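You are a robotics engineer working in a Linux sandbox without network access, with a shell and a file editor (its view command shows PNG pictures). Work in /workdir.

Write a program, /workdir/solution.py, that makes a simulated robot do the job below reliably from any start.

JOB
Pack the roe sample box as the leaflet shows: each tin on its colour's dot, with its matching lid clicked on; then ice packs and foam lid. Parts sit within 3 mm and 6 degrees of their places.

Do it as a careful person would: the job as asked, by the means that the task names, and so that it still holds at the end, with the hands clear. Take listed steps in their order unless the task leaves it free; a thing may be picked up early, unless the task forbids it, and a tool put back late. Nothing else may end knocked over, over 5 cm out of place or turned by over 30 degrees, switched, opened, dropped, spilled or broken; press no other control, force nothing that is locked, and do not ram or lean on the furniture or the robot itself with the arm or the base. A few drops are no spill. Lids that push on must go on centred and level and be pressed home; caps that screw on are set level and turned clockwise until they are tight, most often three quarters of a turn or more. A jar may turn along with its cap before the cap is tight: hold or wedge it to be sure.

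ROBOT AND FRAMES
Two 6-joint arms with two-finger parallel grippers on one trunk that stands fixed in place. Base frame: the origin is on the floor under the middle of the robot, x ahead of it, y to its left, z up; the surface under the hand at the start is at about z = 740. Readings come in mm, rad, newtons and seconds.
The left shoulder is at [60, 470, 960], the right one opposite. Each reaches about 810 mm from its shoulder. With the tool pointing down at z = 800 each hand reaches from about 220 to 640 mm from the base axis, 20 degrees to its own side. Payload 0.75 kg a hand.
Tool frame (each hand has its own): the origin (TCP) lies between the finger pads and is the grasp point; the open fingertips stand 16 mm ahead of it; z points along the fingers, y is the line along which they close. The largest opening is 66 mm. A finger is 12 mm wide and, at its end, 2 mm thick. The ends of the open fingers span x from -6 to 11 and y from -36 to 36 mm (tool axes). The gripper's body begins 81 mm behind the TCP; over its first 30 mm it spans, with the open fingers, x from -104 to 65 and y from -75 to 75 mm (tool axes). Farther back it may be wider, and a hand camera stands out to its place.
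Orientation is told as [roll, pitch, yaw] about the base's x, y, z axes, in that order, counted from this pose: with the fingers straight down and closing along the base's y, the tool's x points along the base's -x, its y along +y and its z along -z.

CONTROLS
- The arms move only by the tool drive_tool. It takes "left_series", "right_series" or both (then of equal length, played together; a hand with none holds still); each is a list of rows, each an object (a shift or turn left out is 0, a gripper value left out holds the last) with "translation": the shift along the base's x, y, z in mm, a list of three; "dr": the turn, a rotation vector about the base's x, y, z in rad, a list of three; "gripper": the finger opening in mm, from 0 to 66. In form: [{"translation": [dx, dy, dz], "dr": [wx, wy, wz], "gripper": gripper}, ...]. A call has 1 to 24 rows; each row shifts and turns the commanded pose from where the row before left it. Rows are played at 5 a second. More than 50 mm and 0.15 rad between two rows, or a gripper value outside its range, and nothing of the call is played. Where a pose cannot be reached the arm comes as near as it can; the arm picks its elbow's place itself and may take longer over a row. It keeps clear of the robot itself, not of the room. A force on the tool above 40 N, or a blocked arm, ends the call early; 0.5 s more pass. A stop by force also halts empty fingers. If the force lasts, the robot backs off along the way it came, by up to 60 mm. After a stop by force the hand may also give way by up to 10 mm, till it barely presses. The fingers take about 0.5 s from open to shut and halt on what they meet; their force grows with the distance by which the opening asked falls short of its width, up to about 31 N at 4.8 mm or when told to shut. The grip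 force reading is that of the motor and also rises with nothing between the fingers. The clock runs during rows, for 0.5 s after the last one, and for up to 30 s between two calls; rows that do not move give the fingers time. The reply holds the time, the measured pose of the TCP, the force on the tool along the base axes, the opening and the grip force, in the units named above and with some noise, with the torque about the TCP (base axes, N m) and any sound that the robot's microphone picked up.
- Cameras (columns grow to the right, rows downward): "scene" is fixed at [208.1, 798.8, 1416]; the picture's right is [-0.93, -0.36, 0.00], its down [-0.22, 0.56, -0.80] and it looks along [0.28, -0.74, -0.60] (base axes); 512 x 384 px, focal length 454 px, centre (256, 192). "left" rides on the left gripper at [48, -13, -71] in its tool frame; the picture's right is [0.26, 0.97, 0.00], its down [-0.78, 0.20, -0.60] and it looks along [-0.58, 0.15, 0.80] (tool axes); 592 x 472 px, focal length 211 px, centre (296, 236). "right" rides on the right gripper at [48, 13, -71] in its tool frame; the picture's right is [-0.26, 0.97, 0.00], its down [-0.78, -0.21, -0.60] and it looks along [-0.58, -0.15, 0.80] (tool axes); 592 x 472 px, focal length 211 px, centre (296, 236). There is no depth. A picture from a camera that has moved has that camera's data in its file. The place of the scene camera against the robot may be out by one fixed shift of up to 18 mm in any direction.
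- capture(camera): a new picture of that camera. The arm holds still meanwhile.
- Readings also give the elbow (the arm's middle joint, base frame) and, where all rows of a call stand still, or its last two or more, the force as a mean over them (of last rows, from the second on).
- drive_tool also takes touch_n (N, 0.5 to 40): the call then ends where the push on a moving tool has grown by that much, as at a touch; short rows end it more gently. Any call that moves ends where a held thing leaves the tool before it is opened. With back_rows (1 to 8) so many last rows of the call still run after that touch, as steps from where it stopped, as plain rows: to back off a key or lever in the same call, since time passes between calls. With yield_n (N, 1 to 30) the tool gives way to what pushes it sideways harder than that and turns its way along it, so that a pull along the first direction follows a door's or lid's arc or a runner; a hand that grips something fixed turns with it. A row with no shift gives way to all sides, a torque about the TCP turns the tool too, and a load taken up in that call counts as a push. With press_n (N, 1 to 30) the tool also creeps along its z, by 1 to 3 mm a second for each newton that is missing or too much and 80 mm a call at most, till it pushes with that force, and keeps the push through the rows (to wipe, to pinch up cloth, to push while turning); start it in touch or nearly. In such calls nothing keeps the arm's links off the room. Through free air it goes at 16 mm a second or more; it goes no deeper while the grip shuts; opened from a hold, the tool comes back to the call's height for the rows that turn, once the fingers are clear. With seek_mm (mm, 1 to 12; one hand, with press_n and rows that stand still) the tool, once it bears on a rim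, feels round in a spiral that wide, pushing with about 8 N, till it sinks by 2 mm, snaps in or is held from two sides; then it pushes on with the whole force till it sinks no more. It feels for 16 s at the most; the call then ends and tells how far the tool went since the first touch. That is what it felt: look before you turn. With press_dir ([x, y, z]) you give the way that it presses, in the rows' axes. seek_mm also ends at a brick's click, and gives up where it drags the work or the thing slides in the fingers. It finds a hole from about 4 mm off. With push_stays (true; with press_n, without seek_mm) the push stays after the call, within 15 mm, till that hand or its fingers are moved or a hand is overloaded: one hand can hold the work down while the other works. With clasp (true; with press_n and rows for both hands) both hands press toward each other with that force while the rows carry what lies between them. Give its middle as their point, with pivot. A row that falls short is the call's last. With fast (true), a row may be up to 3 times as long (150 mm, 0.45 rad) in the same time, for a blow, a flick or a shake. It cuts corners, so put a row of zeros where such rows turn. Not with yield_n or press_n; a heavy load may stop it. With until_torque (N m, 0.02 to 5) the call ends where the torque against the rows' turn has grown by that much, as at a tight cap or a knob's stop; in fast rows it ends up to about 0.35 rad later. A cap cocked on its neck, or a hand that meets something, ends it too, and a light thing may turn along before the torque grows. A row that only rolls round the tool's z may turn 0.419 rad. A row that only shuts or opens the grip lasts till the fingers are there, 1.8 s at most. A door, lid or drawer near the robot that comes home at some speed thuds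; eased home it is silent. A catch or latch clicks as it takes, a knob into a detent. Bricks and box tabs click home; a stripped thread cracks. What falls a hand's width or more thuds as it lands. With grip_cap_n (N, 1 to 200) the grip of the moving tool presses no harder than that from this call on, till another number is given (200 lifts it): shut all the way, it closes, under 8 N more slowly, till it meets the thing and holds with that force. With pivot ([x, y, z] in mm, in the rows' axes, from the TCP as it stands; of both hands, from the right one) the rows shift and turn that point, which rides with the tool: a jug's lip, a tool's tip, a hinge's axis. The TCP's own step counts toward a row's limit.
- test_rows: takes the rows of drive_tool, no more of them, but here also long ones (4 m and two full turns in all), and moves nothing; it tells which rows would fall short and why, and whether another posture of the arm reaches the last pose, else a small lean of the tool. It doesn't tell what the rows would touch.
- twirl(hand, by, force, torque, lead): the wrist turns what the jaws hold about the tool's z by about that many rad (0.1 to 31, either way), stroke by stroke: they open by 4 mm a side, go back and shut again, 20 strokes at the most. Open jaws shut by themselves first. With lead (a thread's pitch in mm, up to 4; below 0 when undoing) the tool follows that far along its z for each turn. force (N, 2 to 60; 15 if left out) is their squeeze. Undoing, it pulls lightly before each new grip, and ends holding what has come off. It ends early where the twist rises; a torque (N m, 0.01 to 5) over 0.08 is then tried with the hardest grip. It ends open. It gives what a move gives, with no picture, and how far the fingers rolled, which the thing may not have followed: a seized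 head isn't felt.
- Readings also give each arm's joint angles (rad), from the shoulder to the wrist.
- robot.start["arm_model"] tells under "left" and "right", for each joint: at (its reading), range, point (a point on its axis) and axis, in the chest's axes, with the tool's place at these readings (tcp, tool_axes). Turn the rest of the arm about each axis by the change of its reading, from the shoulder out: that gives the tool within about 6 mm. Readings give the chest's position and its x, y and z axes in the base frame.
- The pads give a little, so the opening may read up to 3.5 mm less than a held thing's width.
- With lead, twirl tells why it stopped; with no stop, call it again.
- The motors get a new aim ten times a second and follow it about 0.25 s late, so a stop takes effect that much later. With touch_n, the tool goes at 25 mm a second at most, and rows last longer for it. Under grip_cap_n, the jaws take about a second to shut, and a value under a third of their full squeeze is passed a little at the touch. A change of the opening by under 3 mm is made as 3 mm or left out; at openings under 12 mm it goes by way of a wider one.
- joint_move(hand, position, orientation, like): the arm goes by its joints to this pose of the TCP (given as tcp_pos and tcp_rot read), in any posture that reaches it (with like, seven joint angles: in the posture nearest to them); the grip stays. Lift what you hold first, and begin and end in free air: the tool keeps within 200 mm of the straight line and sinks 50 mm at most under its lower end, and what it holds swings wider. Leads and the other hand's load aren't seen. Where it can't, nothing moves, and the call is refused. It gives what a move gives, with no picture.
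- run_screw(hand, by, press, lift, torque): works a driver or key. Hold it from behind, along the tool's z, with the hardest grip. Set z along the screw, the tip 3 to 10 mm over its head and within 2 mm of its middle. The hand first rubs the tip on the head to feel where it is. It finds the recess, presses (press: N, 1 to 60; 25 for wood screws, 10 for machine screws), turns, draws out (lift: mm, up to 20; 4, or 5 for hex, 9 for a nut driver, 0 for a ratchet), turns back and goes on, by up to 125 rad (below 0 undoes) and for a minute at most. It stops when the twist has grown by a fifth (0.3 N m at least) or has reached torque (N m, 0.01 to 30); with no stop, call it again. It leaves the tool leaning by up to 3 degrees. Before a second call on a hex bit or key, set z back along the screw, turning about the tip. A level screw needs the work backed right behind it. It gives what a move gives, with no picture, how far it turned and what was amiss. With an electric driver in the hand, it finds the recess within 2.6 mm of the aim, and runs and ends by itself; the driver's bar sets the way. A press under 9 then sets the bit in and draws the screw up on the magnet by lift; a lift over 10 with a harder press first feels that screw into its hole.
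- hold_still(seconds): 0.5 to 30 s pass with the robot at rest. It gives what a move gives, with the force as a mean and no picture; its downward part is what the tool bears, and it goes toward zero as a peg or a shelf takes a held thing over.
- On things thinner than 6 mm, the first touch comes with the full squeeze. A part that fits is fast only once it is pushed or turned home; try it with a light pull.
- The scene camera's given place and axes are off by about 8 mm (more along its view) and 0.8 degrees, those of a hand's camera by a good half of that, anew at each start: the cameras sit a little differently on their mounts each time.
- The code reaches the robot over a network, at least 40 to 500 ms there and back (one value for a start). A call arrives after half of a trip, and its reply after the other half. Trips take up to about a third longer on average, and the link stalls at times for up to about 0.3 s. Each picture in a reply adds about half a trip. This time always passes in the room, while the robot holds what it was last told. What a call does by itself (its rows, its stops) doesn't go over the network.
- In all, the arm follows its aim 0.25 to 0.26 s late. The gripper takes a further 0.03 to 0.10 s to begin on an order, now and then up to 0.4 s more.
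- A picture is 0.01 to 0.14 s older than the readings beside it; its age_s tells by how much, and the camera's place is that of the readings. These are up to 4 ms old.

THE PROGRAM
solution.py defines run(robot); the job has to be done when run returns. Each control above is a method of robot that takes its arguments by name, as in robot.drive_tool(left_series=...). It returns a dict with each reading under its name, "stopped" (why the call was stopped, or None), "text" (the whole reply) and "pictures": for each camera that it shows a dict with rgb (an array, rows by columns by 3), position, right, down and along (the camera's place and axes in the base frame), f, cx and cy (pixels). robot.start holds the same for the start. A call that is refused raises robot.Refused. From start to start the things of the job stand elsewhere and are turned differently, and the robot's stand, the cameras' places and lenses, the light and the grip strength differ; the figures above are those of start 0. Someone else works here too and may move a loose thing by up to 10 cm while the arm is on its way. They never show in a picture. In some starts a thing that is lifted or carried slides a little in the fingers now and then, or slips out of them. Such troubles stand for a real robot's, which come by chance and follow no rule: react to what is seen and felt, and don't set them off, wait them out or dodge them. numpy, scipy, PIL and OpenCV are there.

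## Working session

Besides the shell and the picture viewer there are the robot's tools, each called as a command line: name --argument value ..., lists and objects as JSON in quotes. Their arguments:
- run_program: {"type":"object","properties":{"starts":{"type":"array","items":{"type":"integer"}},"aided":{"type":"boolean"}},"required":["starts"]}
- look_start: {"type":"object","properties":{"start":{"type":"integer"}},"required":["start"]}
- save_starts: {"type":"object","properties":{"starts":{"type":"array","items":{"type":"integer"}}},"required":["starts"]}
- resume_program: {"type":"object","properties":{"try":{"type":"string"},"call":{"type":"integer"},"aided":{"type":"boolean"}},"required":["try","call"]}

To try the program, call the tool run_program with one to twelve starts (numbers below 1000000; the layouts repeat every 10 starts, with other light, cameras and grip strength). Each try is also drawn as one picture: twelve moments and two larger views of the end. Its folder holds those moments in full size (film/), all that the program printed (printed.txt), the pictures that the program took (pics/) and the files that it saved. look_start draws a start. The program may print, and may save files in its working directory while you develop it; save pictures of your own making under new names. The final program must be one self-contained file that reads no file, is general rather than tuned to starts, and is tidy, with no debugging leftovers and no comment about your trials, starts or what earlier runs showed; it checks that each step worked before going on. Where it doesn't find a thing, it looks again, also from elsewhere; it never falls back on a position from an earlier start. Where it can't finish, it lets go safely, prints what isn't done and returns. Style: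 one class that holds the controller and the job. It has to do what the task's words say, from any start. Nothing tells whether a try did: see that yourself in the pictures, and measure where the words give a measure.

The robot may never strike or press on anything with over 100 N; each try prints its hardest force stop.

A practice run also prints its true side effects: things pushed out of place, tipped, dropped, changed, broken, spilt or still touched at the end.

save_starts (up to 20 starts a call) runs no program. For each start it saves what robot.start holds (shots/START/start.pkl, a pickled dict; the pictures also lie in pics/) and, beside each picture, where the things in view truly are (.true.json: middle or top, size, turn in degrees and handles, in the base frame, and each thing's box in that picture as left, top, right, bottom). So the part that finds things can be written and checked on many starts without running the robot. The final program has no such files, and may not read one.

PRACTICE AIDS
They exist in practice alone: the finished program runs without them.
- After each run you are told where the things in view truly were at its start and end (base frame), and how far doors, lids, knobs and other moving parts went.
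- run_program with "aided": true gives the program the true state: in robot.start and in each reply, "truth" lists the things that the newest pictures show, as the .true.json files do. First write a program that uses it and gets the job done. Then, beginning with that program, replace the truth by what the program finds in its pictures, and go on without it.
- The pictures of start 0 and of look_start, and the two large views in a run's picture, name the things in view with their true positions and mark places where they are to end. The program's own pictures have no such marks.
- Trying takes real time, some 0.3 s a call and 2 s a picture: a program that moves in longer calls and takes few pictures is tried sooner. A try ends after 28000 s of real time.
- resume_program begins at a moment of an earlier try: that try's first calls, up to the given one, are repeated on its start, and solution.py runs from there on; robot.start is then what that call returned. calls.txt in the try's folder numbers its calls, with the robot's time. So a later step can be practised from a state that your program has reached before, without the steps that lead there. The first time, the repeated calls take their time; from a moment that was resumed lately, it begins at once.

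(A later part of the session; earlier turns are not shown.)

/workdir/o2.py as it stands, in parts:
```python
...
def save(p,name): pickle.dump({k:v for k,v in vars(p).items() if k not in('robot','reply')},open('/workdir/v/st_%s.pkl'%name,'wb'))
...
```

View /workdir/v/a.png

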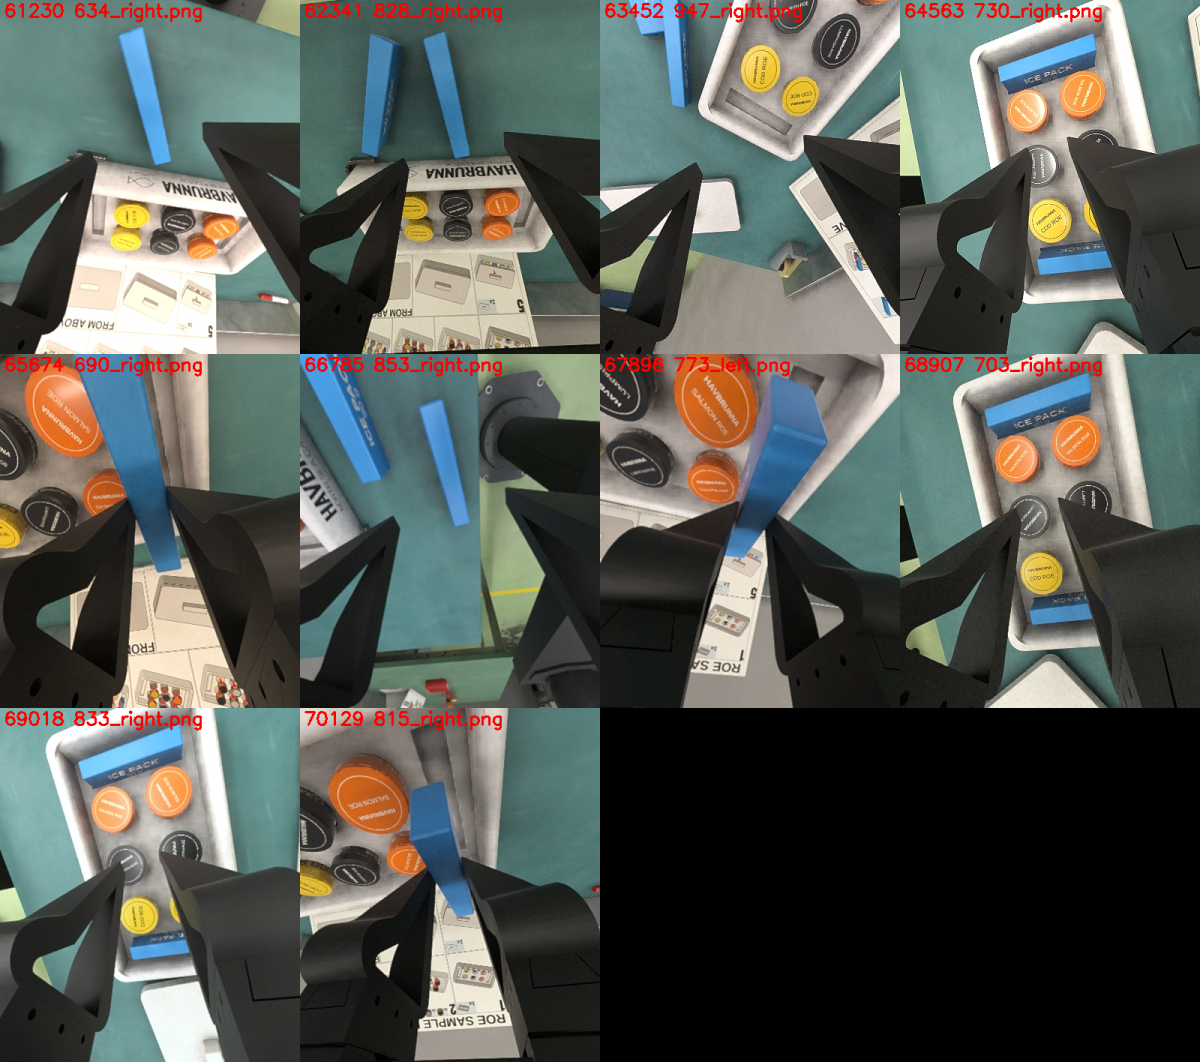

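```bash
cd /workdir && python3 - <<'E'
from PIL import Image, ImageDraw
import glob
ns=[837,847,851,859,862,865,875,877,881,887,966,970]
w,h=444,354
W=Image.new('RGB',(w*4,h*3))
for i,n in enumerate(ns):
    f=glob.glob(f'runs/060_start63452/pics/{n}_*.png')[0]
    im=Image.open(f).convert('RGB').resize((w,h),Image.LANCZOS);ImageDraw.Draw(im).text((5,5),f.split('/')[-1],fill=(255,0,0));W.paste(im,(w*(i%4),h*(i//4)))
W.save('v/b.png')
E
```

```text
(no output)
```

View /workdir/v/b.png

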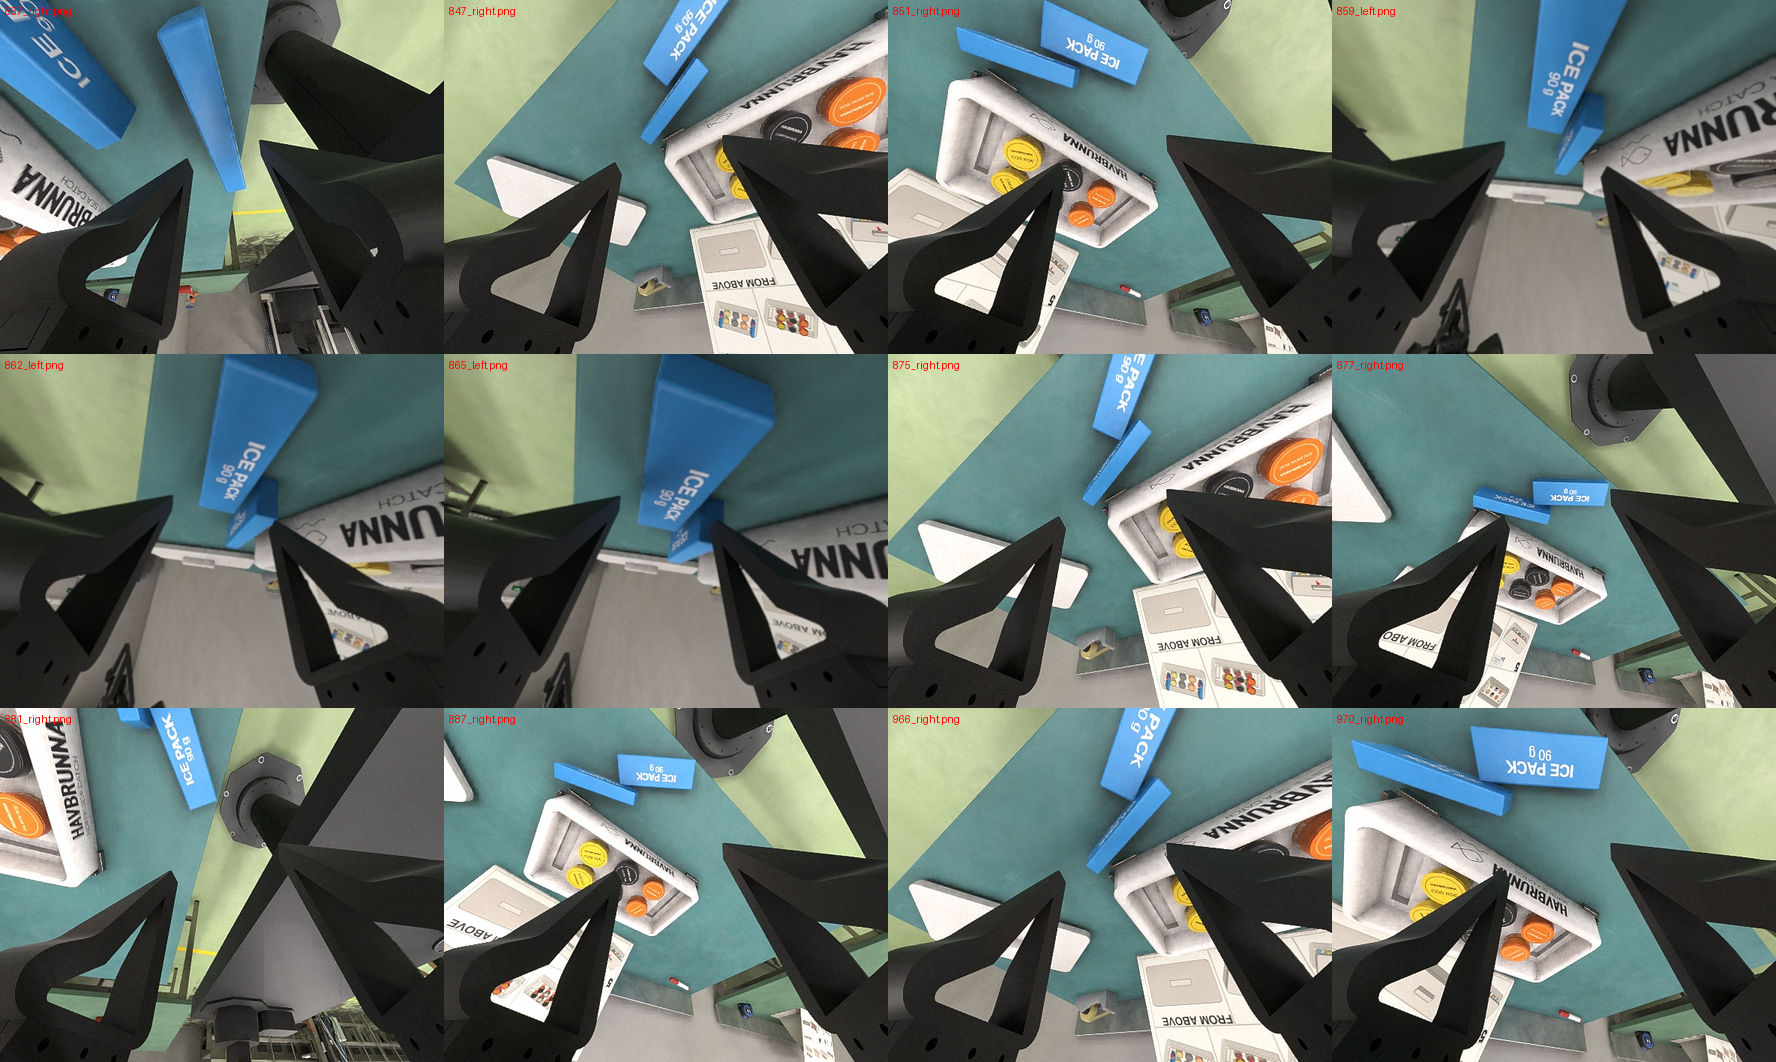

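```bash
cd /workdir && cmp solution.py keep/solution_final_c.py && echo same && wc solution.py && ls && ls tries 2>/dev/null | tail -20
```

```text
same
  1927  13403 109089 solution.py
base.py
build.py
c1.py
c10.py
c11.py
c2.py
c3.py
c4.py
c5.py
c6.py
c7.py
c8.py
c9.py
cl.py
dev.py
e1.py
e2.py
e3.py
e4.py
ed.py
f1.py
f2.py
f3.py
f4.py
f5.py
f6.py
f7.py
f8.py
f9.py
g1.py
g2.py
g3.py
g4.py
g5.py
geo.py
h1.py
h2.py
jf.py
keep
log.txt
ls.py
mock.py
mont.py
o2.py
off.py
pics
ps.py
q1.py
q10.py
q2.py
q3.py
q4.py
q5.py
q6.py
q7.py
q8.py
q9.py
rec.py
resume.txt
runs
s1.py
s2.py
shots
sl.py
slip.py
sm.py
solution.py
src
st.py
st2.py
start0
sv.py
t1.py
t2.py
t3.py
t4.py
t5.py
t6.py
t7.py
t8.py
t9.py
tr.py
truth.py
u1.py
u10.py
u11.py
u2.py
u3.py
u4.py
u5.py
u6.py
u7.py
u8.py
u9.py
v
w1.py
w2.py
w3.py
w4.py
w5.py
x1.py
x10.py
x11.py
x12.py
x13.py
x14.py
x15.py
x16.py
x2.py
x3.py
x4.py
x4b.py
x5.py
x6.py
x7.py
x8.py
x9.py
```

```bash
cd /workdir && ls runs | tail -15 && cat src/g_lost.py src/h_work.py
```

```text
056_start45414
057_start45414
058_start45414
059_start41
059_start44
060_start61230
060_start62341
060_start63452
060_start64563
060_start65674
060_start66785
060_start67896
060_start68907
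060_start69018
060_start70129

    # ------------------------------------------------------------------ what was dropped

    def likeness(self, view, lost):
        """For each pixel, how much it speaks for a lost thing being there (-1 to 1).

        A tin's metal may look like anything, so what counts most is what shows on the box or where the table was bare.
        """
        table, blues, pale = view.masks
        red, green, blue = cv2.split(cv2.GaussianBlur(view.rgb, (0, 0), 0.7) + 4)
        warm, dark = blue < 0.7 * red, (green < 0.4 * np.percentile(green, 97)) & (red > 0.8 * green)
        metal = warm | (green > 245) | ~table & ~blues & (view.boxed == 0)
        like = {"tin": metal | dark & (lost.colour == "black"), "lid": dark if lost.colour == "black" else warm,
                "pack": blues, FLAT: blues, "cover": pale}[lost.kind]
        known = self.cover_up(view, self.known() + [("box", self.box_pose())] * (lost.kind == "cover"), 1)
        pixels = np.dstack(np.indices(known.shape)[::-1]).reshape(-1, 2)
        rays = np.c_[(pixels - view.centre) / view.f, np.ones(len(pixels))] @ view.camera[:3, :3].T
        ground = view.camera[:3, 3] + rays * (TABLE - view.camera[2, 3]) / np.minimum(rays[:, 2:], -0.01)
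        familiar = (self.bare & self.table)[self.cells(ground)].reshape(known.shape) | (view.boxed > 0)
        signs = np.where(like, np.where(familiar, 1 - 0.6 * known, 0.1), -1) * (1 - view.hidden)
        return cv2.GaussianBlur(signs.astype(np.float32), (0, 0), 1.5)

    def possible(self, kind, middles, axes):
        """In which of some poses a thing can lie: over the table, not too high, and not where one of its kind is known."""
        half = np.array(SIZE[kind]) * [1, 1, 0.5]
        sideways = np.hypot(*(axes[:, 2, :2] * half[:2]).T) if kind in ROUND else abs(axes[:, 2, :2]) @ half[:2]
        low = middles[:, 2] - sideways - abs(axes[:, 2, 2]) * half[2] - TABLE
        gaps = self.clearance(middles, self.solids([thing for thing in self.known() if kind.startswith(thing[0])]))
        table = (cv2.dilate(self.table.astype(np.uint8), np.ones((25, 25))) > 0) & (self.leaflet == 0)
        return (low > -10) & (low < 72) & (gaps > 1) & table[self.cells(middles)]

    def scour(self, lost):
        """Look over the whole table. Gives the point outside the box at which most speaks for a lost thing."""
        signs, weights = np.zeros(self.bare.shape), np.ones(self.bare.shape)
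        for view in [view for hand in HANDS for view in self.sweep(hand, 0)]:
            self.aim_view(view)
            self.prepare(view)
            shown = self.below(view, 1.0) * self.from_above(view, view.boxed == 0, TABLE + 12)
            signs += shown * (self.from_above(view, self.likeness(view, lost), TABLE + 12) + 1)
            weights += shown
        score = cv2.filter2D(signs / weights, -1, self.disc(0, 20)) * self.bare * self.table
        return self.grid[np.unravel_index(score.argmax(), score.shape)] + [0, 0, TABLE]

    def guess_lost(self, lost, centre, count=32000, kept=75):
        """Poses round a point that fit a lost thing's colour in all pictures: many are tried at random, and the best improved."""
        half, chance = np.array(SIZE[lost.kind]) * [1, 1, 0.5], np.random.default_rng(len(lost.views))
        hull = (self.hull(lost.kind) - [0, 0, half[2]])[::1 if lost.kind in ROUND else 3]
        points = np.vstack([hull * (1 - 2 / half), hull * 0.4, hull * (1 + 6 / half)])
        weights = np.repeat([1.0, 0.5, -0.8], len(hull)) / len(hull)
        signs = [self.likeness(view, lost) for view in lost.views]

        def score(middles, axes):
            cloud = points @ np.swapaxes(axes, 1, 2) + middles[:, None]
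            total = sum(self.sample(sign, self.project(view, cloud)) @ weights for view, sign in zip(lost.views, signs))
            return np.where(self.possible(lost.kind, middles, axes), total, -np.inf)

        def leaders(middles, scores, number):
            chosen = []
            for k in np.argsort(-scores)[:20 * number]:
                if len(chosen) < number and (np.linalg.norm(middles[chosen] - middles[k], axis=1) < 35).sum() < number / 3:
                    chosen.append(k)
            return chosen

        stray, spin, most = STRAY[lost.kind]
        middles = centre + chance.normal(size=(count, 3)) * stray * chance.choice([0.25, 0.5, 1.0], (count, 1))
        middles[:, 2] = TABLE + half[2] + chance.uniform(0, 64, count)
        toward, leans = chance.uniform(0, 2 * np.pi, count), most * np.clip(chance.uniform(-0.6, 1.2, count), 0, 1)
        headings = heading(lost.pose) + spin * chance.normal(size=count)
        axes = Rotation.from_euler("ZYZ", np.c_[toward, leans, headings - toward]).as_matrix()
        best = leaders(middles, score(middles, axes), 3 * kept)
        middles, axes = middles[best], axes[best]
        for size in (12, 8, 6, 4, 3, 2):
            steps = chance.normal(size=(len(best) * 40, 6)) * size * np.r_[1, 1, 1.5, [0.3 / half[0]] * 3]
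            steps[::40] = 0
            turns = Rotation.from_rotvec(steps[:, 3:]).as_matrix()
            tried = (np.repeat(middles, 40, 0) + steps[:, :3], turns @ np.repeat(axes, 40, 0))
            scores = score(*tried).reshape(-1, 40)
            middles, axes = (part[40 * np.arange(len(best)) + scores.argmax(1)] for part in tried)
        return [pose(middles[k], axes[k]) @ pose([0, 0, -half[2]]) for k in leaders(middles, scores.max(1), kept)]

    def lay(self, kind, place):
        """How a thing that has nothing to lean on rests on the table: on the side that is most nearly down. Else None."""
        half, up = np.array(SIZE[kind]) * [1, 1, 0.5], place[2, :3]
        hull = carry(place, self.hull(kind))
        if self.clearance(hull, self.obstacles()).min() < 6:
            return None
        rest = max(up * (np.array([[1, 1, 0], [0, 0, 1]]) if kind in ROUND else np.eye(3)), key=np.linalg.norm)
        rest /= np.linalg.norm(rest)
        axes = place[:3, :3] @ Rotation.from_quat([*np.cross(rest, up), 1 + rest @ up]).as_matrix()
        return pose([*hull.mean(0)[:2], TABLE + np.linalg.norm(rest * half)], axes) @ pose([0, 0, -half[2]])

    def bed(self, kind, place):
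        """A measured pose, made level if it is that of an ice pack that lies flat over a slot, where little of it shows."""
        top = place @ pose([0, 0, SIZE[kind][2]])
        x, y, z = carry(inverse(self.box_pose()), place[:3, 3])
        if kind == FLAT and lean(place) < 0.2 and abs(abs(x) - SLOTS[1]) < 15 and abs(y) < 25 and abs(z - BOX_DECK) < 12:
            return upright(top, TABLE + BOX_DECK)
        return place

    def sight_free(self, view, kind, guess, search):
        """Fit a thing that may lie in any way, within about so many mm of a guess."""
        sizes, lying = search * np.r_[1, 1, 1, [1 / SIZE[kind][0]] * 3], self.lay(kind, guess)
        if lying is not None:
            guess, sizes[2:5] = lying, (2.5, 0.012, 0.012)
        prior = np.diag(sizes ** 2)
        span = np.clip(search / self.range_to(view, guess) * view.f / 100, 3, 16)
        fit = max((self.fit(view, kind, guess, prior, reaches, hidden=view.hidden)
                   for reaches in ((round(span), round(span * 0.6) + 1, 2, 1.5), (2, 1.5))), key=lambda one: one.count)
        fit.sound = fit.share > 0.45 and fit.shown > 0.3
        fit.pose = raised(fit.pose, max(TABLE - 2 - carry(fit.pose, self.hull(kind))[:, 2].min(), 0))
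        return fit

    def upside_down(self, views, place):
        """Whether a tin lies the other way up than in a pose, as told by the grain of its roe; None if no end shows."""
        x, y = np.meshgrid(*[np.arange(-12.0, 12.1)] * 2)
        best, wrong = 1.3e-3, None
        for view in views:
            for top, way in ((True, place), (False, place @ FLIP)):
                pixels = self.project(view, carry(way, np.dstack([x, y, 0 * x + SIZE["tin"][2]])))
                eye = carry(inverse(way), view.camera[:3, 3]) - [0, 0, SIZE["tin"][2]]
                if eye[2] / (eye @ eye) > best and not self.sample(view.hidden, pixels, 1).any():
                    patch = np.log(self.sample(view.rgb.sum(2), pixels) + 30)
                    fine = cv2.GaussianBlur(patch, (0, 0), 0.7) - cv2.GaussianBlur(patch, (0, 0), 1.5)
                    best, wrong = eye[2] / (eye @ eye), (np.median(abs(fine[3:-3, 3:-3])) > 0.011) != top
        return wrong

    def settle(self, lost, place):
        """Fit a guess to the nearest pictures that show it. Gives by how many more edges fit than don't, and the pose."""
        middle = pose([0, 0, SIZE[lost.kind][2] / 2])
        views = [view for view in lost.views if lost.kind == "cover"
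                 or not self.sample(view.hidden, self.project(view, (place @ middle)[None, :3, 3]), 1).any()]
        views, merits = sorted(views, key=lambda view: self.range_to(view, place))[:4], [0]
        for view, search in [(view, 8) for view in views[:3]] + [(view, 2.5) for view in views[::-1]]:
            fit = self.sight_free(view, lost.kind, place, search)
            place = fit.pose if fit.sound else place
            merits.append(fit.count * (2 - 1 / max(fit.share, 0.3)))
        possible = self.possible(lost.kind, (place @ middle)[None, :3, 3], place[None, :3, :3])[0]
        return sum(merits[-len(views):]) if possible else 0, place

    def spot_lost(self, lost, centre):
        """The merit, the likeliest pose and the kind of a lost thing, which may well be just where it was left."""
        finds = [(*self.settle(lost, lost.pose), lost.kind)]
        for kind in () if finds[0][0] > SEARCHES[0][1] else PACKS if lost.kind in PACKS else (lost.kind,):
            sought = Record(**{**vars(lost), "kind": kind})
            finds += [(*self.settle(sought, guess), kind) for guess in self.guess_lost(sought, centre)]
        merit, place, kind = max(finds, key=lambda one: one[0])
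        if kind == "tin":
            merit, place = max((self.settle(lost, way) for way in (place, place @ FLIP)), key=lambda one: one[0])
            place = place @ FLIP if self.upside_down(lost.views, place) else place
        return merit, self.bed(kind, place), kind

    def unflatten(self, view, place):
        """An ice pack's own frame in that of the pack lying flat. The longer line of its print is the upper one."""
        _, width, height = SIZE[FLAT]
        x, y = np.meshgrid(np.arange(-30.0, 30.1), np.arange(-16.0, 16.1))
        red, _, blue = cv2.split(self.sample(view.rgb, self.project(view, carry(place, np.dstack([x, y, 0 * x + height])))))
        ink = np.maximum(red / (blue + 4) - 0.6, 1e-4)
        outer, inner = (np.average(y[part], weights=ink[part]) for part in (abs(x) > 14, abs(x) < 10))
        top = 1 if outer > inner else -1
        return pose([0, -top * width, height / 2], turn("x", -top * np.pi / 2))

    def sight_fallen(self, view, lost, search):
        """See a fallen thing again on the way down to it. The picture is kept, should the way prove to be wrong."""
        self.prepare(view)
        lost.views = [view]
        fit = self.sight_free(view, lost.kind, lost.pose, search * 0.7)
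        if not fit.sound or lost.kind == "tin" and self.upside_down([view], fit.pose):
            raise RuntimeError("it was not where it had been seen")
        return self.bed(lost.kind, fit.pose)

    def lose(self, thing, place):
        """Take note that a thing has left the hand near a pose, and lift the hand clear."""
        self.held = None
        self.lost = Record(kind=thing.kind, colour=thing.colour, origin=thing.origin, pose=place, views=[], misses=0, tries=0)
        tool = self.tool(thing.hand)
        self.glide(thing.hand, raised(tool, max(TABLE + 180 - tool[2, 3], 0)), rest=1)

    def retrieve(self):
        """Find the lost thing and take it again; one that stands on the table is only listed. If unsure, look again."""
        lost = self.lost
        height, least, afar = SEARCHES[lost.misses]
        centre = self.scour(lost) if afar else lost.pose[:3, 3]
        lost.views += self.look_round(centre, height + 70 * (lost.kind == "cover"))
        merit, place, kind = self.spot_lost(lost, centre)
        if merit > SEARCHES[-1][1]:
            lost.pose, lost.kind = place, kind
        if merit > least and kind != FLAT and carry(place, self.rim(kind))[:, 2].max() < TABLE + 7:
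            self.stand(lost, place)
            self.lost = None
            for view in lost.views:
                self.take_stock(view)
        elif merit > least and (grasp := self.choose_fallen(lost)).cost < np.inf:
            self.take_fallen(lost, grasp)
        elif lost.misses + 1 < len(SEARCHES):
            lost.misses += 1
        elif merit > least:
            raise LookupError("it fell where it can't be taken")
        else:
            self.lost = None

    def choose_fallen(self, lost):
        """How to take a thing as it lies; where room is short, with the fingers less wide, or after drawing it clear."""
        seating = self.seating(lost.kind, lost.colour)
        for cramp in range(3):
            grasp = self.choose_grasp(lost.kind, lost.pose, self.obstacles(), seating, cramp)
            if grasp.cost < np.inf:
                return grasp
        drawable = lost.kind == FLAT and lean(lost.pose) < 0.1
        return self.choose_draw(FLAT, lost.pose, self.obstacles(), seating) if drawable else grasp

    def take_fallen(self, lost, grasp):
        """Take a fallen thing, or draw it to where it can be taken. A flat ice pack that is taken steeply can't be stood up."""
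        self.approach(grasp, lost, self.sight_fallen)
        view, lost.misses = lost.views.pop(), 0
        if grasp.draw is not None:
            return self.draw(grasp.hand, lost, grasp.hold, grasp.draw)
        self.take(grasp.hand, lost, grasp.hold, grasp.opening)
        self.lost = None
        if lost.kind == FLAT and slant(grasp.hold) > 0.55:
            self.held.kind, self.held.pose = "pack", self.held.pose @ self.unflatten(view, lost.pose)

    def turn_over(self):
        """Lean an overturned thing as near to upright as the hand can, close above a free spot, and let it topple."""
        held, hold = self.held, pointing([0, 0, 45], 0, 1.25)
        points, room = self.free_spots(held.kind)
        places = np.array([self.alike(held.kind, pose(point)) for point in points[::3]]).reshape(-1, 4, 4)
        costs = np.repeat(200 / room[::3], 24) + np.linalg.norm(places[:, :3, 3] - self.shoulder[held.hand], axis=1) / 80
        if len(places):
            costs += self.rate(held.hand, places, hold[None], WIDE, self.obstacles())[:, 0]
        if not np.isfinite(costs).any():
            raise LookupError("there is no room to turn it over")
        self.travel(held.hand, places[costs.argmin()] @ hold)
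        self.lose(held, self.let_go(WIDE))

    # ------------------------------------------------------------------ the job

    def go_on(self, go):
        """Do what comes next. A RuntimeError tells of a mishap after which it is worth going on."""
        if not self.steps:
            self.survey((0.0, 1.0, -1.0)[go % 3])
        elif self.slipped():
            self.lose(self.held, self.carrying())
        elif self.lost:
            self.retrieve()
        elif self.held:
            self.put_in()
        elif unchecked := [step for step in self.due() if step.found is not None]:
            self.secure(unchecked[0])
        else:
            self.pick()

    def pack(self):
        """Go through the steps, past mishaps and failed fits. A LookupError tells that the job can't be finished."""
        goes, mishap = Counter(), "no way to its seat was found"
        while not self.steps or self.due():
            stage = sum(not step.done for step in self.steps)
            if goes[stage] >= (PATIENCE if self.steps else 3):
                raise LookupError(mishap)
            try:
                self.go_on(goes[stage])
            except (RuntimeError, ValueError) as trouble:
                mishap = trouble
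                print(f"Trying again at step {len(self.steps) - stage + 1}: {mishap}")
            goes[stage] += 1

    def wind_up(self):
        """Set down whatever is still held, and take the hands clear."""
        for _ in range(4):
            with suppress(RuntimeError, ValueError, LookupError, self.robot.Refused):
                if self.slipped():
                    self.held = None
                if self.held:
                    self.set_down()
                for hand in sorted(set(HANDS) - self.parked):
                    self.park(hand)

    def work(self):
        """The whole job; where it can't be finished, leave things safe and tell what is left."""
        try:
            self.pack()
        except (LookupError, self.robot.Refused) as trouble:
            left = [f"{step.colour or ''} {NAMES[step.kind]}".strip() for step in self.steps if not step.done]
            print(f"Not packed: {', '.join(left) or 'everything'} ({trouble})")
        self.wind_up()


def run(robot):
    Packer(robot).work()
```

```bash
cd /workdir && cat src/a_head.py src/a_init.py src/d_plan.py
```

```text
"""Pack the roe sample box: tins, their lids, the ice packs, the foam lid.

Lengths are in mm, angles in rad. A pose is a 4 x 4 matrix. A thing's own frame
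stands in the middle of its underside, with x along its length.
"""
from collections import Counter
from contextlib import suppress
from itertools import product
from types import SimpleNamespace as Record

import cv2
import numpy as np
from scipy.spatial.transform import Rotation

HANDS = ("left", "right")
UPPER_ARM, FOREARM, HAND_LENGTH = np.array([60.0, 0.0, 300.0]), 300.0, 199.7
TOOL_DOWN = np.diag([-1.0, 1.0, -1.0, 1.0])
FLANGE = np.array([[0.0, 0.0, 1.0], [0.0, 1.0, 0.0], [-1.0, 0.0, 0.0]])
TIP = 16.0                      # the fingertips stand this far ahead of the TCP
WIDE = 66.0                     # largest opening
SLACK = np.array([2.0, 11.0, 6.5, 1.5, 3.0, 2.0]) * 1e-3    # by which friction keeps each joint behind its aim
STIFFNESS = np.array([43.0, 265.0, 227.0, 11.0, 37.0, 10.0])  # of the joints, N m per rad
JOINT_LOW, JOINT_HIGH = np.array([[-2.0, -1.0, 0.5, -1.9, 0.22, -2.7], [2.0, 1.18, 2.85, 1.9, 2.05, 2.7]])

# The table's level defines the height in the world frame; the arms are calibrated to it.
TABLE = 740.0
FLAT = "pack lying flat"        # a fallen ice pack is sought and taken as a kind of its own
# Half length, half width and height.
SIZE = {"tin": (23.0, 23.0, 34.0), "lid": (26.5, 26.5, 12.0), "pack": (60.0, 10.0, 40.0), FLAT: (60.0, 20.0, 20.0),
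        "cover": (163.0, 93.0, 22.0), "box": (163.0, 93.0, 62.0)}
ROUND, PACKS, COLOURS = ("tin", "lid"), ("pack", FLAT), ("orange", "black", "yellow")
NAMES = {"tin": "tin", "lid": "tin lid", "pack": "ice pack", "cover": "foam lid"}
MARK = {"tin": 21.5, "lid": 21.15}  # radius of the sharpest ring on top: a tin's mouth, a lid's print
UNDERSIDE = {"tin": 21.5, "lid": 23.3}  # the same below: a tin's base, a lid's mouth
LABEL = (3.0, 21.8)             # heights of the edges of a tin's label
BOX_WALL, BOX_FLOOR, BOX_DECK, BOX_ROUNDING = 16.0, 14.0, 26.0, 6.0
BLOCK_ROUNDING = 1.1            # of the edges of ice packs and foam lid
POCKETS = [(x, y) for x in (-70.0, 0.0, 70.0) for y in (-35.0, 35.0)]
POCKET_RADIUS, DOT_RADIUS = 23.7, 15.7
SLOTS, SLOT_SIZE = (-122.0, 122.0), (10.8, 60.8)
HANDLE = (50.0, 13.0, 44.0)     # of the foam lid ("cover")
PLUG = 7.0                      # of the foam lid, below its plate
# Height of the fingertips on a thing, its width there, and the opening to take it with.
GRASP = {"tin": (22.0, 46.0, WIDE), "lid": (5.0, 53.0, WIDE), "pack": (31.0, 20.0, 44.0), FLAT: (7.0, 40.0, 62.0),
         "cover": (30.0, 25.0, 56.0)}
FULL_GRIP, FOAM_GRIP = 200, 9   # limits of the grip in N
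# Where a fingertip bears on a thing to draw it toward its -x, so that it neither swerves nor tips.
DRAW = {"tin": (20.0, 0.0, 34.0), "lid": (0.0, 0.0, 12.0), "pack": (-38.0, 0.0, 40.0), FLAT: (-38.0, 0.0, 20.0),
        "cover": (-120.0, 0.0, 22.0)}
# Height of a thing's seat in the box, how deep it sinks into it, and by how much the fingers open there.
SEAT = {"tin": (14.0, 12.0, 10.0), "lid": (38.0, 10.7, 7.0), "pack": (14.0, 12.0, 5.0), "cover": (62.0 - PLUG, PLUG, 30.0)}
# How far a dropped thing tends to stray and to spin, and how much it may lean.
STRAY = {"tin": (120, 0, np.pi), "lid": (120, 0, np.pi), "pack": (90, 0.6, 1.0), FLAT: (90, 0.8, 1.0), "cover": (70, 0.25, 0.45)}
# Searches for a dropped thing: the camera's height, the least merit of a find, and whether the whole table is scoured first.
SEARCHES = ((260, 150, False), (330, 90, False), (260, 90, True), (210, 60, False))
OVERTURNED = ((90, 5), (110, 5), (135, 0), (160, 0), (180, 0))  # holds on a fallen tin or lid: lean in degrees, slide
RETRY_SHIFTS = [(0, 0), (-1.5, 0), (1.5, 0)]   # of the aim at a seat; along the camera's view, where sight is least sure
CLEAR = TABLE + 92.0            # what is moved about stays above this level
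SLANT_COST = 50.0               # for each rad that a hand with a lid leans more than it has to
RELAY_COST = 12.0               # of setting a thing down for a new grip, against the costs of poses; a second time, double
PATIENCE = 24                   # goes at taking, placing or checking, for one step
LEAFLET_SLOPE, LEAFLET_HEIGHT = 2.5, 260.0

# Grid of the views from above.
CELL, GRID_X, GRID_Y = 2.5, (170.0, 900.0), (-900.0, 700.0)


def turn(axis, angle):
    return Rotation.from_rotvec(np.eye(3)["xyz".index(axis)] * angle).as_matrix()


def pose(position=(0, 0, 0), rotation=np.eye(3)):
    matrix = np.eye(4)
    matrix[:3, :3], matrix[:3, 3] = rotation, position
    return matrix


def inverse(matrix):
    return pose(-matrix[:3, :3].T @ matrix[:3, 3], matrix[:3, :3].T)


def carry(matrix, points):
    return np.asarray(points, float) @ matrix[:3, :3].T + matrix[:3, 3]


def nudge(matrix, step):
    """The pose shifted by step[:3] and turned about its own origin by step[3:] (world axes)."""
    return pose(matrix[:3, 3] + step[:3], Rotation.from_rotvec(step[3:]).as_matrix() @ matrix[:3, :3])


def between(start, end):
    """The step that nudges start to end."""
    return np.r_[end[:3, 3] - start[:3, 3], Rotation.from_matrix(end[:3, :3] @ start[:3, :3].T).as_rotvec()]


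def play_about(place, pivot, sizes):
    """The covariance of a nudge to a pose that may shift along its own axes, and turn about them at a pivot."""
    effect = np.kron(np.eye(2), place[:3, :3])
    effect[:3, 3:] = np.cross(place[:3, :3].T, place[:3, 3] - pivot).T
    return effect * np.square(sizes) @ effect.T


def heading(matrix):
    return np.arctan2(matrix[1, 0], matrix[0, 0])


def lean(matrix):
    return np.arccos(np.clip(matrix[2, 2], -1, 1))


def slant(tools):
    """How far tools lean from straight down."""
    return np.arccos(np.clip(-tools[..., 2, 2], -1, 1))


def distance(one, other):
    return np.linalg.norm(one[:2, 3] - other[:2, 3])


def upright(matrix, height):
    return pose([*matrix[:2, 3], height], turn("z", heading(matrix)))


def raised(matrix, height):
    return pose([0, 0, height]) @ matrix


def pointing(tip, bearing, tilt, side=0.0):
    """The tool with its fingertips at a point, leaning from straight down toward a bearing."""
    axes = turn("z", bearing) @ turn("x", side) @ turn("y", -tilt) @ TOOL_DOWN[:3, :3]
    return pose(np.asarray(tip, float) - TIP * axes[:, 2], axes)


def wrap(angle, period=2 * np.pi):
    return (angle + period / 2) % period - period / 2


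def ring(x, y, z, radius, count=48, thin=False):
    """Points on a level circle, each with its tangent and whether it is a thin line or an edge (seven columns)."""
    a = np.arange(count) * 2 * np.pi / count
    return np.c_[x + radius * np.cos(a), y + radius * np.sin(a), z + 0 * a, -np.sin(a), np.cos(a), 0 * a, thin + 0 * a]


def line(start, end, count, inset=0.0, way=1):
    """Points on a straight edge, in the same form."""
    start, end = np.array(start, float), np.array(end, float)
    length = np.linalg.norm(end - start)
    along = np.linspace(inset, length - inset, count)[:, None] / length
    return np.c_[start + along * (end - start), np.tile([*(way * (end - start) / length), 0], (count, 1))]


def corners(a, b, z):
    return np.array([[a, b, z], [-a, b, z], [-a, -b, z], [a, -b, z]], float)


FLIP = pose([0, 0, SIZE["tin"][2]], turn("x", np.pi))   # turns a tin over where it is
PLINTH = (pose([-20, 0, TABLE]), 200, 700, 145, 0)      # the robot's own platform, as an obstacle


class Packer:
    """The controller and the job."""

    def __init__(self, robot):
        self.robot, start = robot, robot.start
        self.shoulder = {hand: np.add(start["chest position"], start["arm_model"][hand]["point"][1]) for hand in HANDS}
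        self.read, self.opening, self.snaps = {}, {}, 0
        self.keep_readings(start)
        self.given_mount = {hand: inverse(self.read[hand]) @ self.camera_pose(start["pictures"][hand]) for hand in HANDS}
        self.mount = dict(self.given_mount)
        self.balance = {hand: np.ones(3, np.float32) for hand in HANDS}
        self.slack = {hand: np.zeros(6) for hand in HANDS}
        x, y = np.meshgrid(np.arange(*GRID_X, CELL), np.arange(*GRID_Y, CELL), indexing="ij")
        self.grid = np.dstack([x, y, 0 * x])
        self.bare, self.pale, self.leaflet = np.zeros(x.shape, bool), np.zeros(x.shape, bool), 0 * x
        self.things, self.steps, self.held, self.lost = [], [], None, None
        self.parked, self.relay_cost = set(), RELAY_COST
        self.start_calibration()


    # ------------------------------------------------------------------ planning

    @staticmethod
    def gripper_points(opening):
        """Points on the outside of the gripper, in the tool's frame."""
        points = []
        for back in (0, 6, 12, 18, 26, 40, 56, 72):
            inner, outer, thick = np.minimum([4.8 + 0.35 * back, 4.8 + 0.21 * back, 2.4 + 0.4 * back], [25, 20, 28])
            for side in (-1, 1):
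                points += [(x * inner, side * (opening / 2 + 0.1 * back), TIP - back) for x in (-1, 1)]
                points += [(x * outer, side * (opening / 2 + thick), TIP - back) for x in (-1, 0, 1)]
        points += [(x, y, z) for x in (-25, 25) for y in range(-75, 76, 15) for z in (-72, -110)]
        points += [(x, y, z) for x, z in ((42, -68), (60, -68), (65, -88), (65, -111)) for y in (-24, -8, 8, 24)]
        points += [(x, y, z) for x, z in ((-60, -81), (-85, -81), (-104, -90), (-115, -115)) for y in (-24, 0, 24)]
        return np.array(points + [(x, y, -170) for x in (-35, 35) for y in (-35, 35)], float)

    @staticmethod
    def rim(kind):
        """Points round a thing's underside."""
        a, b, _ = SIZE[kind]
        edges = [ring(0, 0, 0, a, 12)] if kind in ROUND else [line(*corners(a, b, 0)[[k - 1, k]], 9) for k in range(4)]
        return np.vstack(edges)[:, :3]

    def hull(self, kind):
        """Points round a thing's underside and top."""
        return np.vstack([self.rim(kind) + [0, 0, level] for level in (0, SIZE[kind][2])])

    def solids(self, things):
        """The plinth, the box and some things as upright solids: (pose, half length, half width, height, corner radius)."""
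        box, (a, b, height) = self.box_pose(), SIZE["box"]
        solids = [PLINTH, (box, a, b, BOX_DECK, 0)]
        for side in (-1, 1):
            solids.append((box @ pose([side * (a - BOX_WALL / 2), 0, 0]), BOX_WALL / 2, b, height, 0))
            solids.append((box @ pose([0, side * (b - BOX_WALL / 2), 0]), a, BOX_WALL / 2, height, 0))
        for kind, place in things:
            solids.append((place, *SIZE[kind], SIZE[kind][0] if kind in ROUND else 0))
            if kind == "cover":
                solids.append((place, *HANDLE, 0))
        return solids

    def obstacles(self, without=None):
        return self.solids(self.known(without))

    def cells(self, points):
        """The cells of the grid under some points, as an index."""
        return tuple(np.clip(((points[:, :2] - self.grid[0, 0, :2]) / CELL).astype(int), 0, np.array(self.bare.shape) - 1).T)

    def clearance(self, points, solids):
        """How far each point is from the nearest solid or the leaflet; 25 at the most."""
        sheet = self.leaflet[self.cells(points)]
        gaps = np.where(sheet > 0, np.minimum((points[:, 2] - TABLE - sheet) / LEAFLET_SLOPE, 25), 25)
        for place, a, b, height, radius in solids:
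            near = (points[:, 2] < place[2, 3] + height + 25) & (abs(points[:, :2] - place[:2, 3]) < np.hypot(a, b) + 25).all(1)
            local = (points[near] - place[:3, 3]) @ place[:3, :3]
            over = abs(local[:, :2]) - [a - radius, b - radius]
            aside = np.linalg.norm(np.maximum(over, 0), axis=1) + np.minimum(over.max(1), 0) - radius
            above = local[:, 2] - height
            gap = np.hypot(np.maximum(aside, 0), np.maximum(above, 0)) + np.minimum(np.maximum(aside, above), 0)
            gaps[near] = np.minimum(gaps[near], gap)
        return gaps

    def strain(self, hand, tools):
        """How hard each of some poses is for the arm; infinite where it is out of reach."""
        joints = self.joints_for(hand, tools)
        margin = np.minimum(joints - JOINT_LOW, JOINT_HIGH - joints).min(-1)
        stretch = np.maximum(1.3 - joints[..., 2], 0)
        cost = 0.06 / (np.maximum(margin, 0) + 0.04) + 0.2 * (joints[..., 3] ** 2 + joints[..., 5] ** 2) + 6 * stretch ** 2
        return np.where(margin > 0, cost, np.inf)

    def rate(self, hand, places, holds, opening, solids):
        """Cost of the tool's pose for each place of a thing (rows) and each hold on it (columns)."""
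        tools = (places[:, None] @ holds[None]).reshape(-1, 4, 4)
        cost = np.maximum(self.strain(hand, tools), self.strain(hand, raised(tools, 85)))
        able = np.isfinite(cost)
        if able.any():
            points = self.gripper_points(opening) @ np.swapaxes(tools[able, :3, :3], 1, 2) + tools[able, None, :3, 3]
            gaps = self.clearance(points.reshape(-1, 3), solids).reshape(points.shape[:2]).min(1)
            free = (gaps > 0) & (points[..., 2].min(1) > TABLE)
            cost[able] += np.where(free, 10 / (np.maximum(gaps, 0) + 2), np.inf)
        return cost.reshape(len(places), len(holds))

    @staticmethod
    def alike(kind, place, free=False):
        """The poses in which a thing looks the same, or with free, those of any heading."""
        count = 24 if kind in ROUND or free else 2
        return np.array([place @ pose(rotation=turn("z", 2 * np.pi * k / count)) for k in range(count)])

    @staticmethod
    def holds(kind, cramp=0):
        """Ways to take a thing: the tool's poses on it before and after the grip has aligned it, and their costs.

        An ice pack that lies flat along a wall of the box is taken steeply, with the hand leaning away from the wall.
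        """
        tilts = np.radians(np.r_[-55:-34:5, 35:56:5] if kind == FLAT else np.arange(0 if kind in ROUND else -45, 51, 5))
        best = np.pi / 4 if kind == FLAT else 0
        slides = (0, -20, 20, -40, 40) if kind == "pack" else (0,) if kind in ROUND else (0, -15, 15)
        sides = np.radians((0, -8, 8, -16, 16) if kind == "pack" else (0,))
        ways = list(product(tilts, slides, sides, [GRASP[kind][0]]))
        ways += [(np.radians(tilt), slide, 0, GRASP[kind][0]) for tilt, slide in OVERTURNED if kind in ROUND]
        if kind == FLAT and cramp:
            ways += product(np.linspace(-0.48, 0.48, 9), range(-24, 25, 4), (-0.18, 0.18), [12])
        before = [pointing([slide, 0, height], 0, tilt, side) for tilt, slide, side, height in ways]
        after = [pointing([slide, 0, height], 0, tilt) for tilt, slide, _, height in ways]
        costs = [2 * (abs(tilt) - best) ** 2 + abs(slide) / 12 + 40 * abs(side) for tilt, slide, side, _ in ways]
        return np.array(before), np.array(after), np.array(costs)

    def due(self):
        """The open steps of the first kind that isn't all in; among them the order is free."""
        left = [step for step in self.steps if not step.done]
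        return [step for step in left if step.kind == left[0].kind]

    def rate_seat(self, hand, step, holds, leeway=0.0):
        """The poses in which a thing can take its seat, and the cost of each of them with each hold.

        With leeway, each finger counts as that much slimmer. A hand that leans far tends to cock a lid.
        """
        places = self.alike(step.kind, self.box_pose() @ step.seat)
        costs = self.rate(hand, places, holds, step.opening - 2 * leeway, self.obstacles())
        needed = max((self.remoteness(places[0]) - 570) / (HAND_LENGTH + TIP), 0.4)
        return places, costs + SLANT_COST * (step.kind == "lid") * np.maximum(slant(holds) - needed, 0)

    def remoteness(self, place):
        return min(np.linalg.norm(place[:2, 3] - self.shoulder[hand][:2]) for hand in HANDS)

    def seats_for(self, kind, colour):
        return [step for step in self.due() if (step.kind, step.colour) == (kind, colour)]

    def seating(self, kind, colour):
        """For each hand, the cost of seating a thing with each hold; nil for a thing that has to go to the table anyway."""
        steps, after = self.seats_for(kind, colour), self.holds(kind)[1]
        if not steps:
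            return dict.fromkeys(HANDS, 0.0)
        return {hand: np.min([self.rate_seat(hand, step, after)[1].min(0) for step in steps], 0) for hand in HANDS}

    def choose_grasp(self, kind, place, solids, seating, cramp=0):
        """The best way to take a thing. For a change of grip on the way, a hold that leans a little reaches widest.

        At cramp 1 the fingers open less wide; at 2 they may also brush what is beside them.
        """
        (before, after, costs), opening = self.holds(kind, cramp), GRASP[kind][1] + 8 if cramp else GRASP[kind][2]
        room = opening - 6 * (cramp == 2)
        relay = self.relay_cost + 20 * (slant(after) - 0.35) ** 2
        places, best = self.alike(kind, place), Record(cost=np.inf, hand=None, direct=False)
        for hand in HANDS:
            total = self.rate(hand, places, before, room, solids) + costs + np.minimum(seating[hand], relay)
            total += 40 * abs(places[:, 2, 1:2])
            which, way = np.unravel_index(total.argmin(), total.shape)
            if total[which, way] < best.cost:
                best = Record(cost=total[which, way], hand=hand, place=places[which], hold=before[way],
                              opening=opening, room=opening - 6 * cramp, draw=None, direct=(seating[hand] < relay)[way])
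        return best

    def choose_draw(self, kind, place, solids, seating):
        """The best way to draw a thing with a fingertip to where it can be taken, or else nearer to an arm.

        A finger that leans far holds badly. An ice pack that lies flat along a wall is drawn sideways, as far as it goes.
        """
        leans = np.radians(np.mgrid[-40:41:20, 15:61:5, -30:31:10].reshape(3, -1).T)
        best, room = Record(cost=np.inf), min(self.clearance(carry(place, self.rim(kind)), solids).min() - 0.1, 6)
        veers = [0] if kind in ROUND else [0, -0.12, 0.12, -0.3, 0.3] + [np.pi / 2] * (kind == FLAT)
        for start, veer in product(self.alike(kind, place), veers):
            sideways = veer > 1
            tip, way = carry(start, np.multiply(DRAW[kind], [not sideways, 1, 1])), -start[:3, :3] @ turn("z", veer)[:, 0]
            holds = {hand: inverse(start) @ np.array([pointing(tip, self.bearing(hand, tip) + twist, tilt, side)
                                                      for twist, tilt, side in leans]) for hand in HANDS}
            costs = {hand: 0 for hand in HANDS}
            for length in range(0, 14, 2) if sideways else range(0, 240, 20):
                end = pose(way * length) @ start
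                for hand in HANDS:
                    doubt = 80 * np.maximum(0.8 + holds[hand][:, 2, 2], 0)
                    costs[hand] = np.maximum(costs[hand], 2 * self.rate(hand, end[None], holds[hand], 0, solids)[0] + doubt)
                hand = min(HANDS, key=lambda one: costs[one].min())
                cost, rim = costs[hand].min() + length / 40, carry(end, self.rim(kind))
                if cost >= best.cost or self.clearance(rim, solids).min() < room or not self.table[self.cells(rim)].all():
                    break
                gain = self.remoteness(place) - self.remoteness(end)
                cost += min(self.choose_grasp(kind, end, solids, seating, 2 * sideways).cost, 400 - gain if gain > 8 else np.inf)
                if cost < best.cost:
                    best = Record(cost=cost, hand=hand, place=start, hold=holds[hand][costs[hand].argmin()], opening=0,
                                  room=0, draw=way * (length + 8 * sideways))
        return best

    def free_spots(self, kind):
        """Points on the bare table, the roomiest of each small square, and how much room each leaves round a thing."""
        bare = cv2.morphologyEx(self.bare.astype(np.uint8), cv2.MORPH_CLOSE, np.ones((5, 5)))
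        room = CELL * cv2.distanceTransform(bare & self.table, cv2.DIST_L2, 5)[::2, ::2].ravel()
        points = self.grid[::2, ::2].reshape(-1, 3) + [0, 0, TABLE]
        grown = [(place, a + 50, b + 50, height, radius + 50) for place, a, b, height, radius in self.obstacles()]
        room = np.minimum(room, self.clearance(points, grown) + 50) - SIZE[kind][1]
        roomy = np.argsort(-room)[:(room > 14).sum()]
        best = roomy[np.unique(points[roomy, :2] // 20, axis=0, return_index=True)[1]]
        return points[best], room[best]

    def stance(self):
        """The held thing's pose on a spot of the table. An ice pack that was taken flat can only be stood on end."""
        if abs(self.held.pose[1, 2]) < 0.7:
            return np.eye(4)
        (length, _, height), end = SIZE["pack"], np.sign(self.held.pose[2, 0])
        return pose([-end * height / 2, 0, length], turn("y", end * np.pi / 2))

    def choose_spot(self):
        """A free spot on the table for the held thing, from which it can best go on to its seat; else where it came from.

        Fingertips that reach a little below the thing are no hindrance: they meet the table first, as when it was taken.
        """
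        held, solids, stance = self.held, self.obstacles(), self.stance()
        seating = self.seating(held.kind, held.colour)
        (points, room), (_, after, hold_costs) = self.free_spots(held.kind), self.holds(held.kind)
        if not len(points):
            return held.origin @ stance

        def ease(hand, holds):
            facing = np.array([pose(point, turn("z", self.bearing(hand, point))) for point in points])
            tools = (facing[:, None] @ holds).reshape(-1, 4, 4)
            return np.maximum(self.strain(hand, tools), self.strain(hand, raised(tools, 85))).reshape(len(points), -1)

        promise = ease(held.hand, self.alike(held.kind, np.eye(4)) @ stance @ inverse(held.pose)).min(1) + 60 / room
        onward = {hand: hold_costs + np.minimum(seating[hand], self.relay_cost * (1 + (hand == held.hand))) for hand in HANDS}
        promise += np.min([(ease(hand, stance @ after) + onward[hand]).min(1) for hand in HANDS], 0)
        best, tried, rim = (np.inf, held.origin @ stance), 0, self.rim(held.kind)
        for point in points[np.argsort(promise)[:100]]:
            places = self.alike(held.kind, pose(point), free=True) @ stance
            costs = self.rate(held.hand, raised(places, 4), inverse(held.pose)[None], GRASP[held.kind][2], solids)[:, 0]
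            costs += [20 / gap if gap > 12 else np.inf for gap in (self.clearance(carry(p, rim), solids).min() for p in places)]
            for which in np.argsort(costs)[:1 if held.kind in ROUND else 8]:
                if costs[which] < best[0]:
                    grasp = self.choose_grasp(held.kind, places[which], solids, seating)
                    onward = grasp.cost if grasp.direct or grasp.hand != held.hand else min(grasp.cost + self.relay_cost, 200)
                    best = min(best, (costs[which] + onward, places[which]), key=lambda one: one[0])
                    tried += 1
            if tried > 24 and best[0] < RELAY_COST or tried > 100:
                break
        return best[1]

    def viewpoint(self, hand, target, height, twist=0.0):
        """A pose from which the hand's camera has a point in its clear field, as steeply as it can; or None."""
        for tilt in np.radians(np.arange(0, 56, 5)):
            bearing = self.bearing(hand, target) + twist
            tool = pointing([0, 0, 0], bearing, tilt)
            ray = (tool @ self.mount[hand])[:3, :3] @ [0, -0.6, 1]
            tool[:3, 3] = target + ray * height / ray[2] - tool[:3, :3] @ self.mount[hand][:3, 3]
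            gaps = self.clearance(carry(tool, self.gripper_points(WIDE)), self.obstacles())
            if self.strain(hand, tool) < 2.5 and gaps.min() > 20:
                return tool
        return None
```

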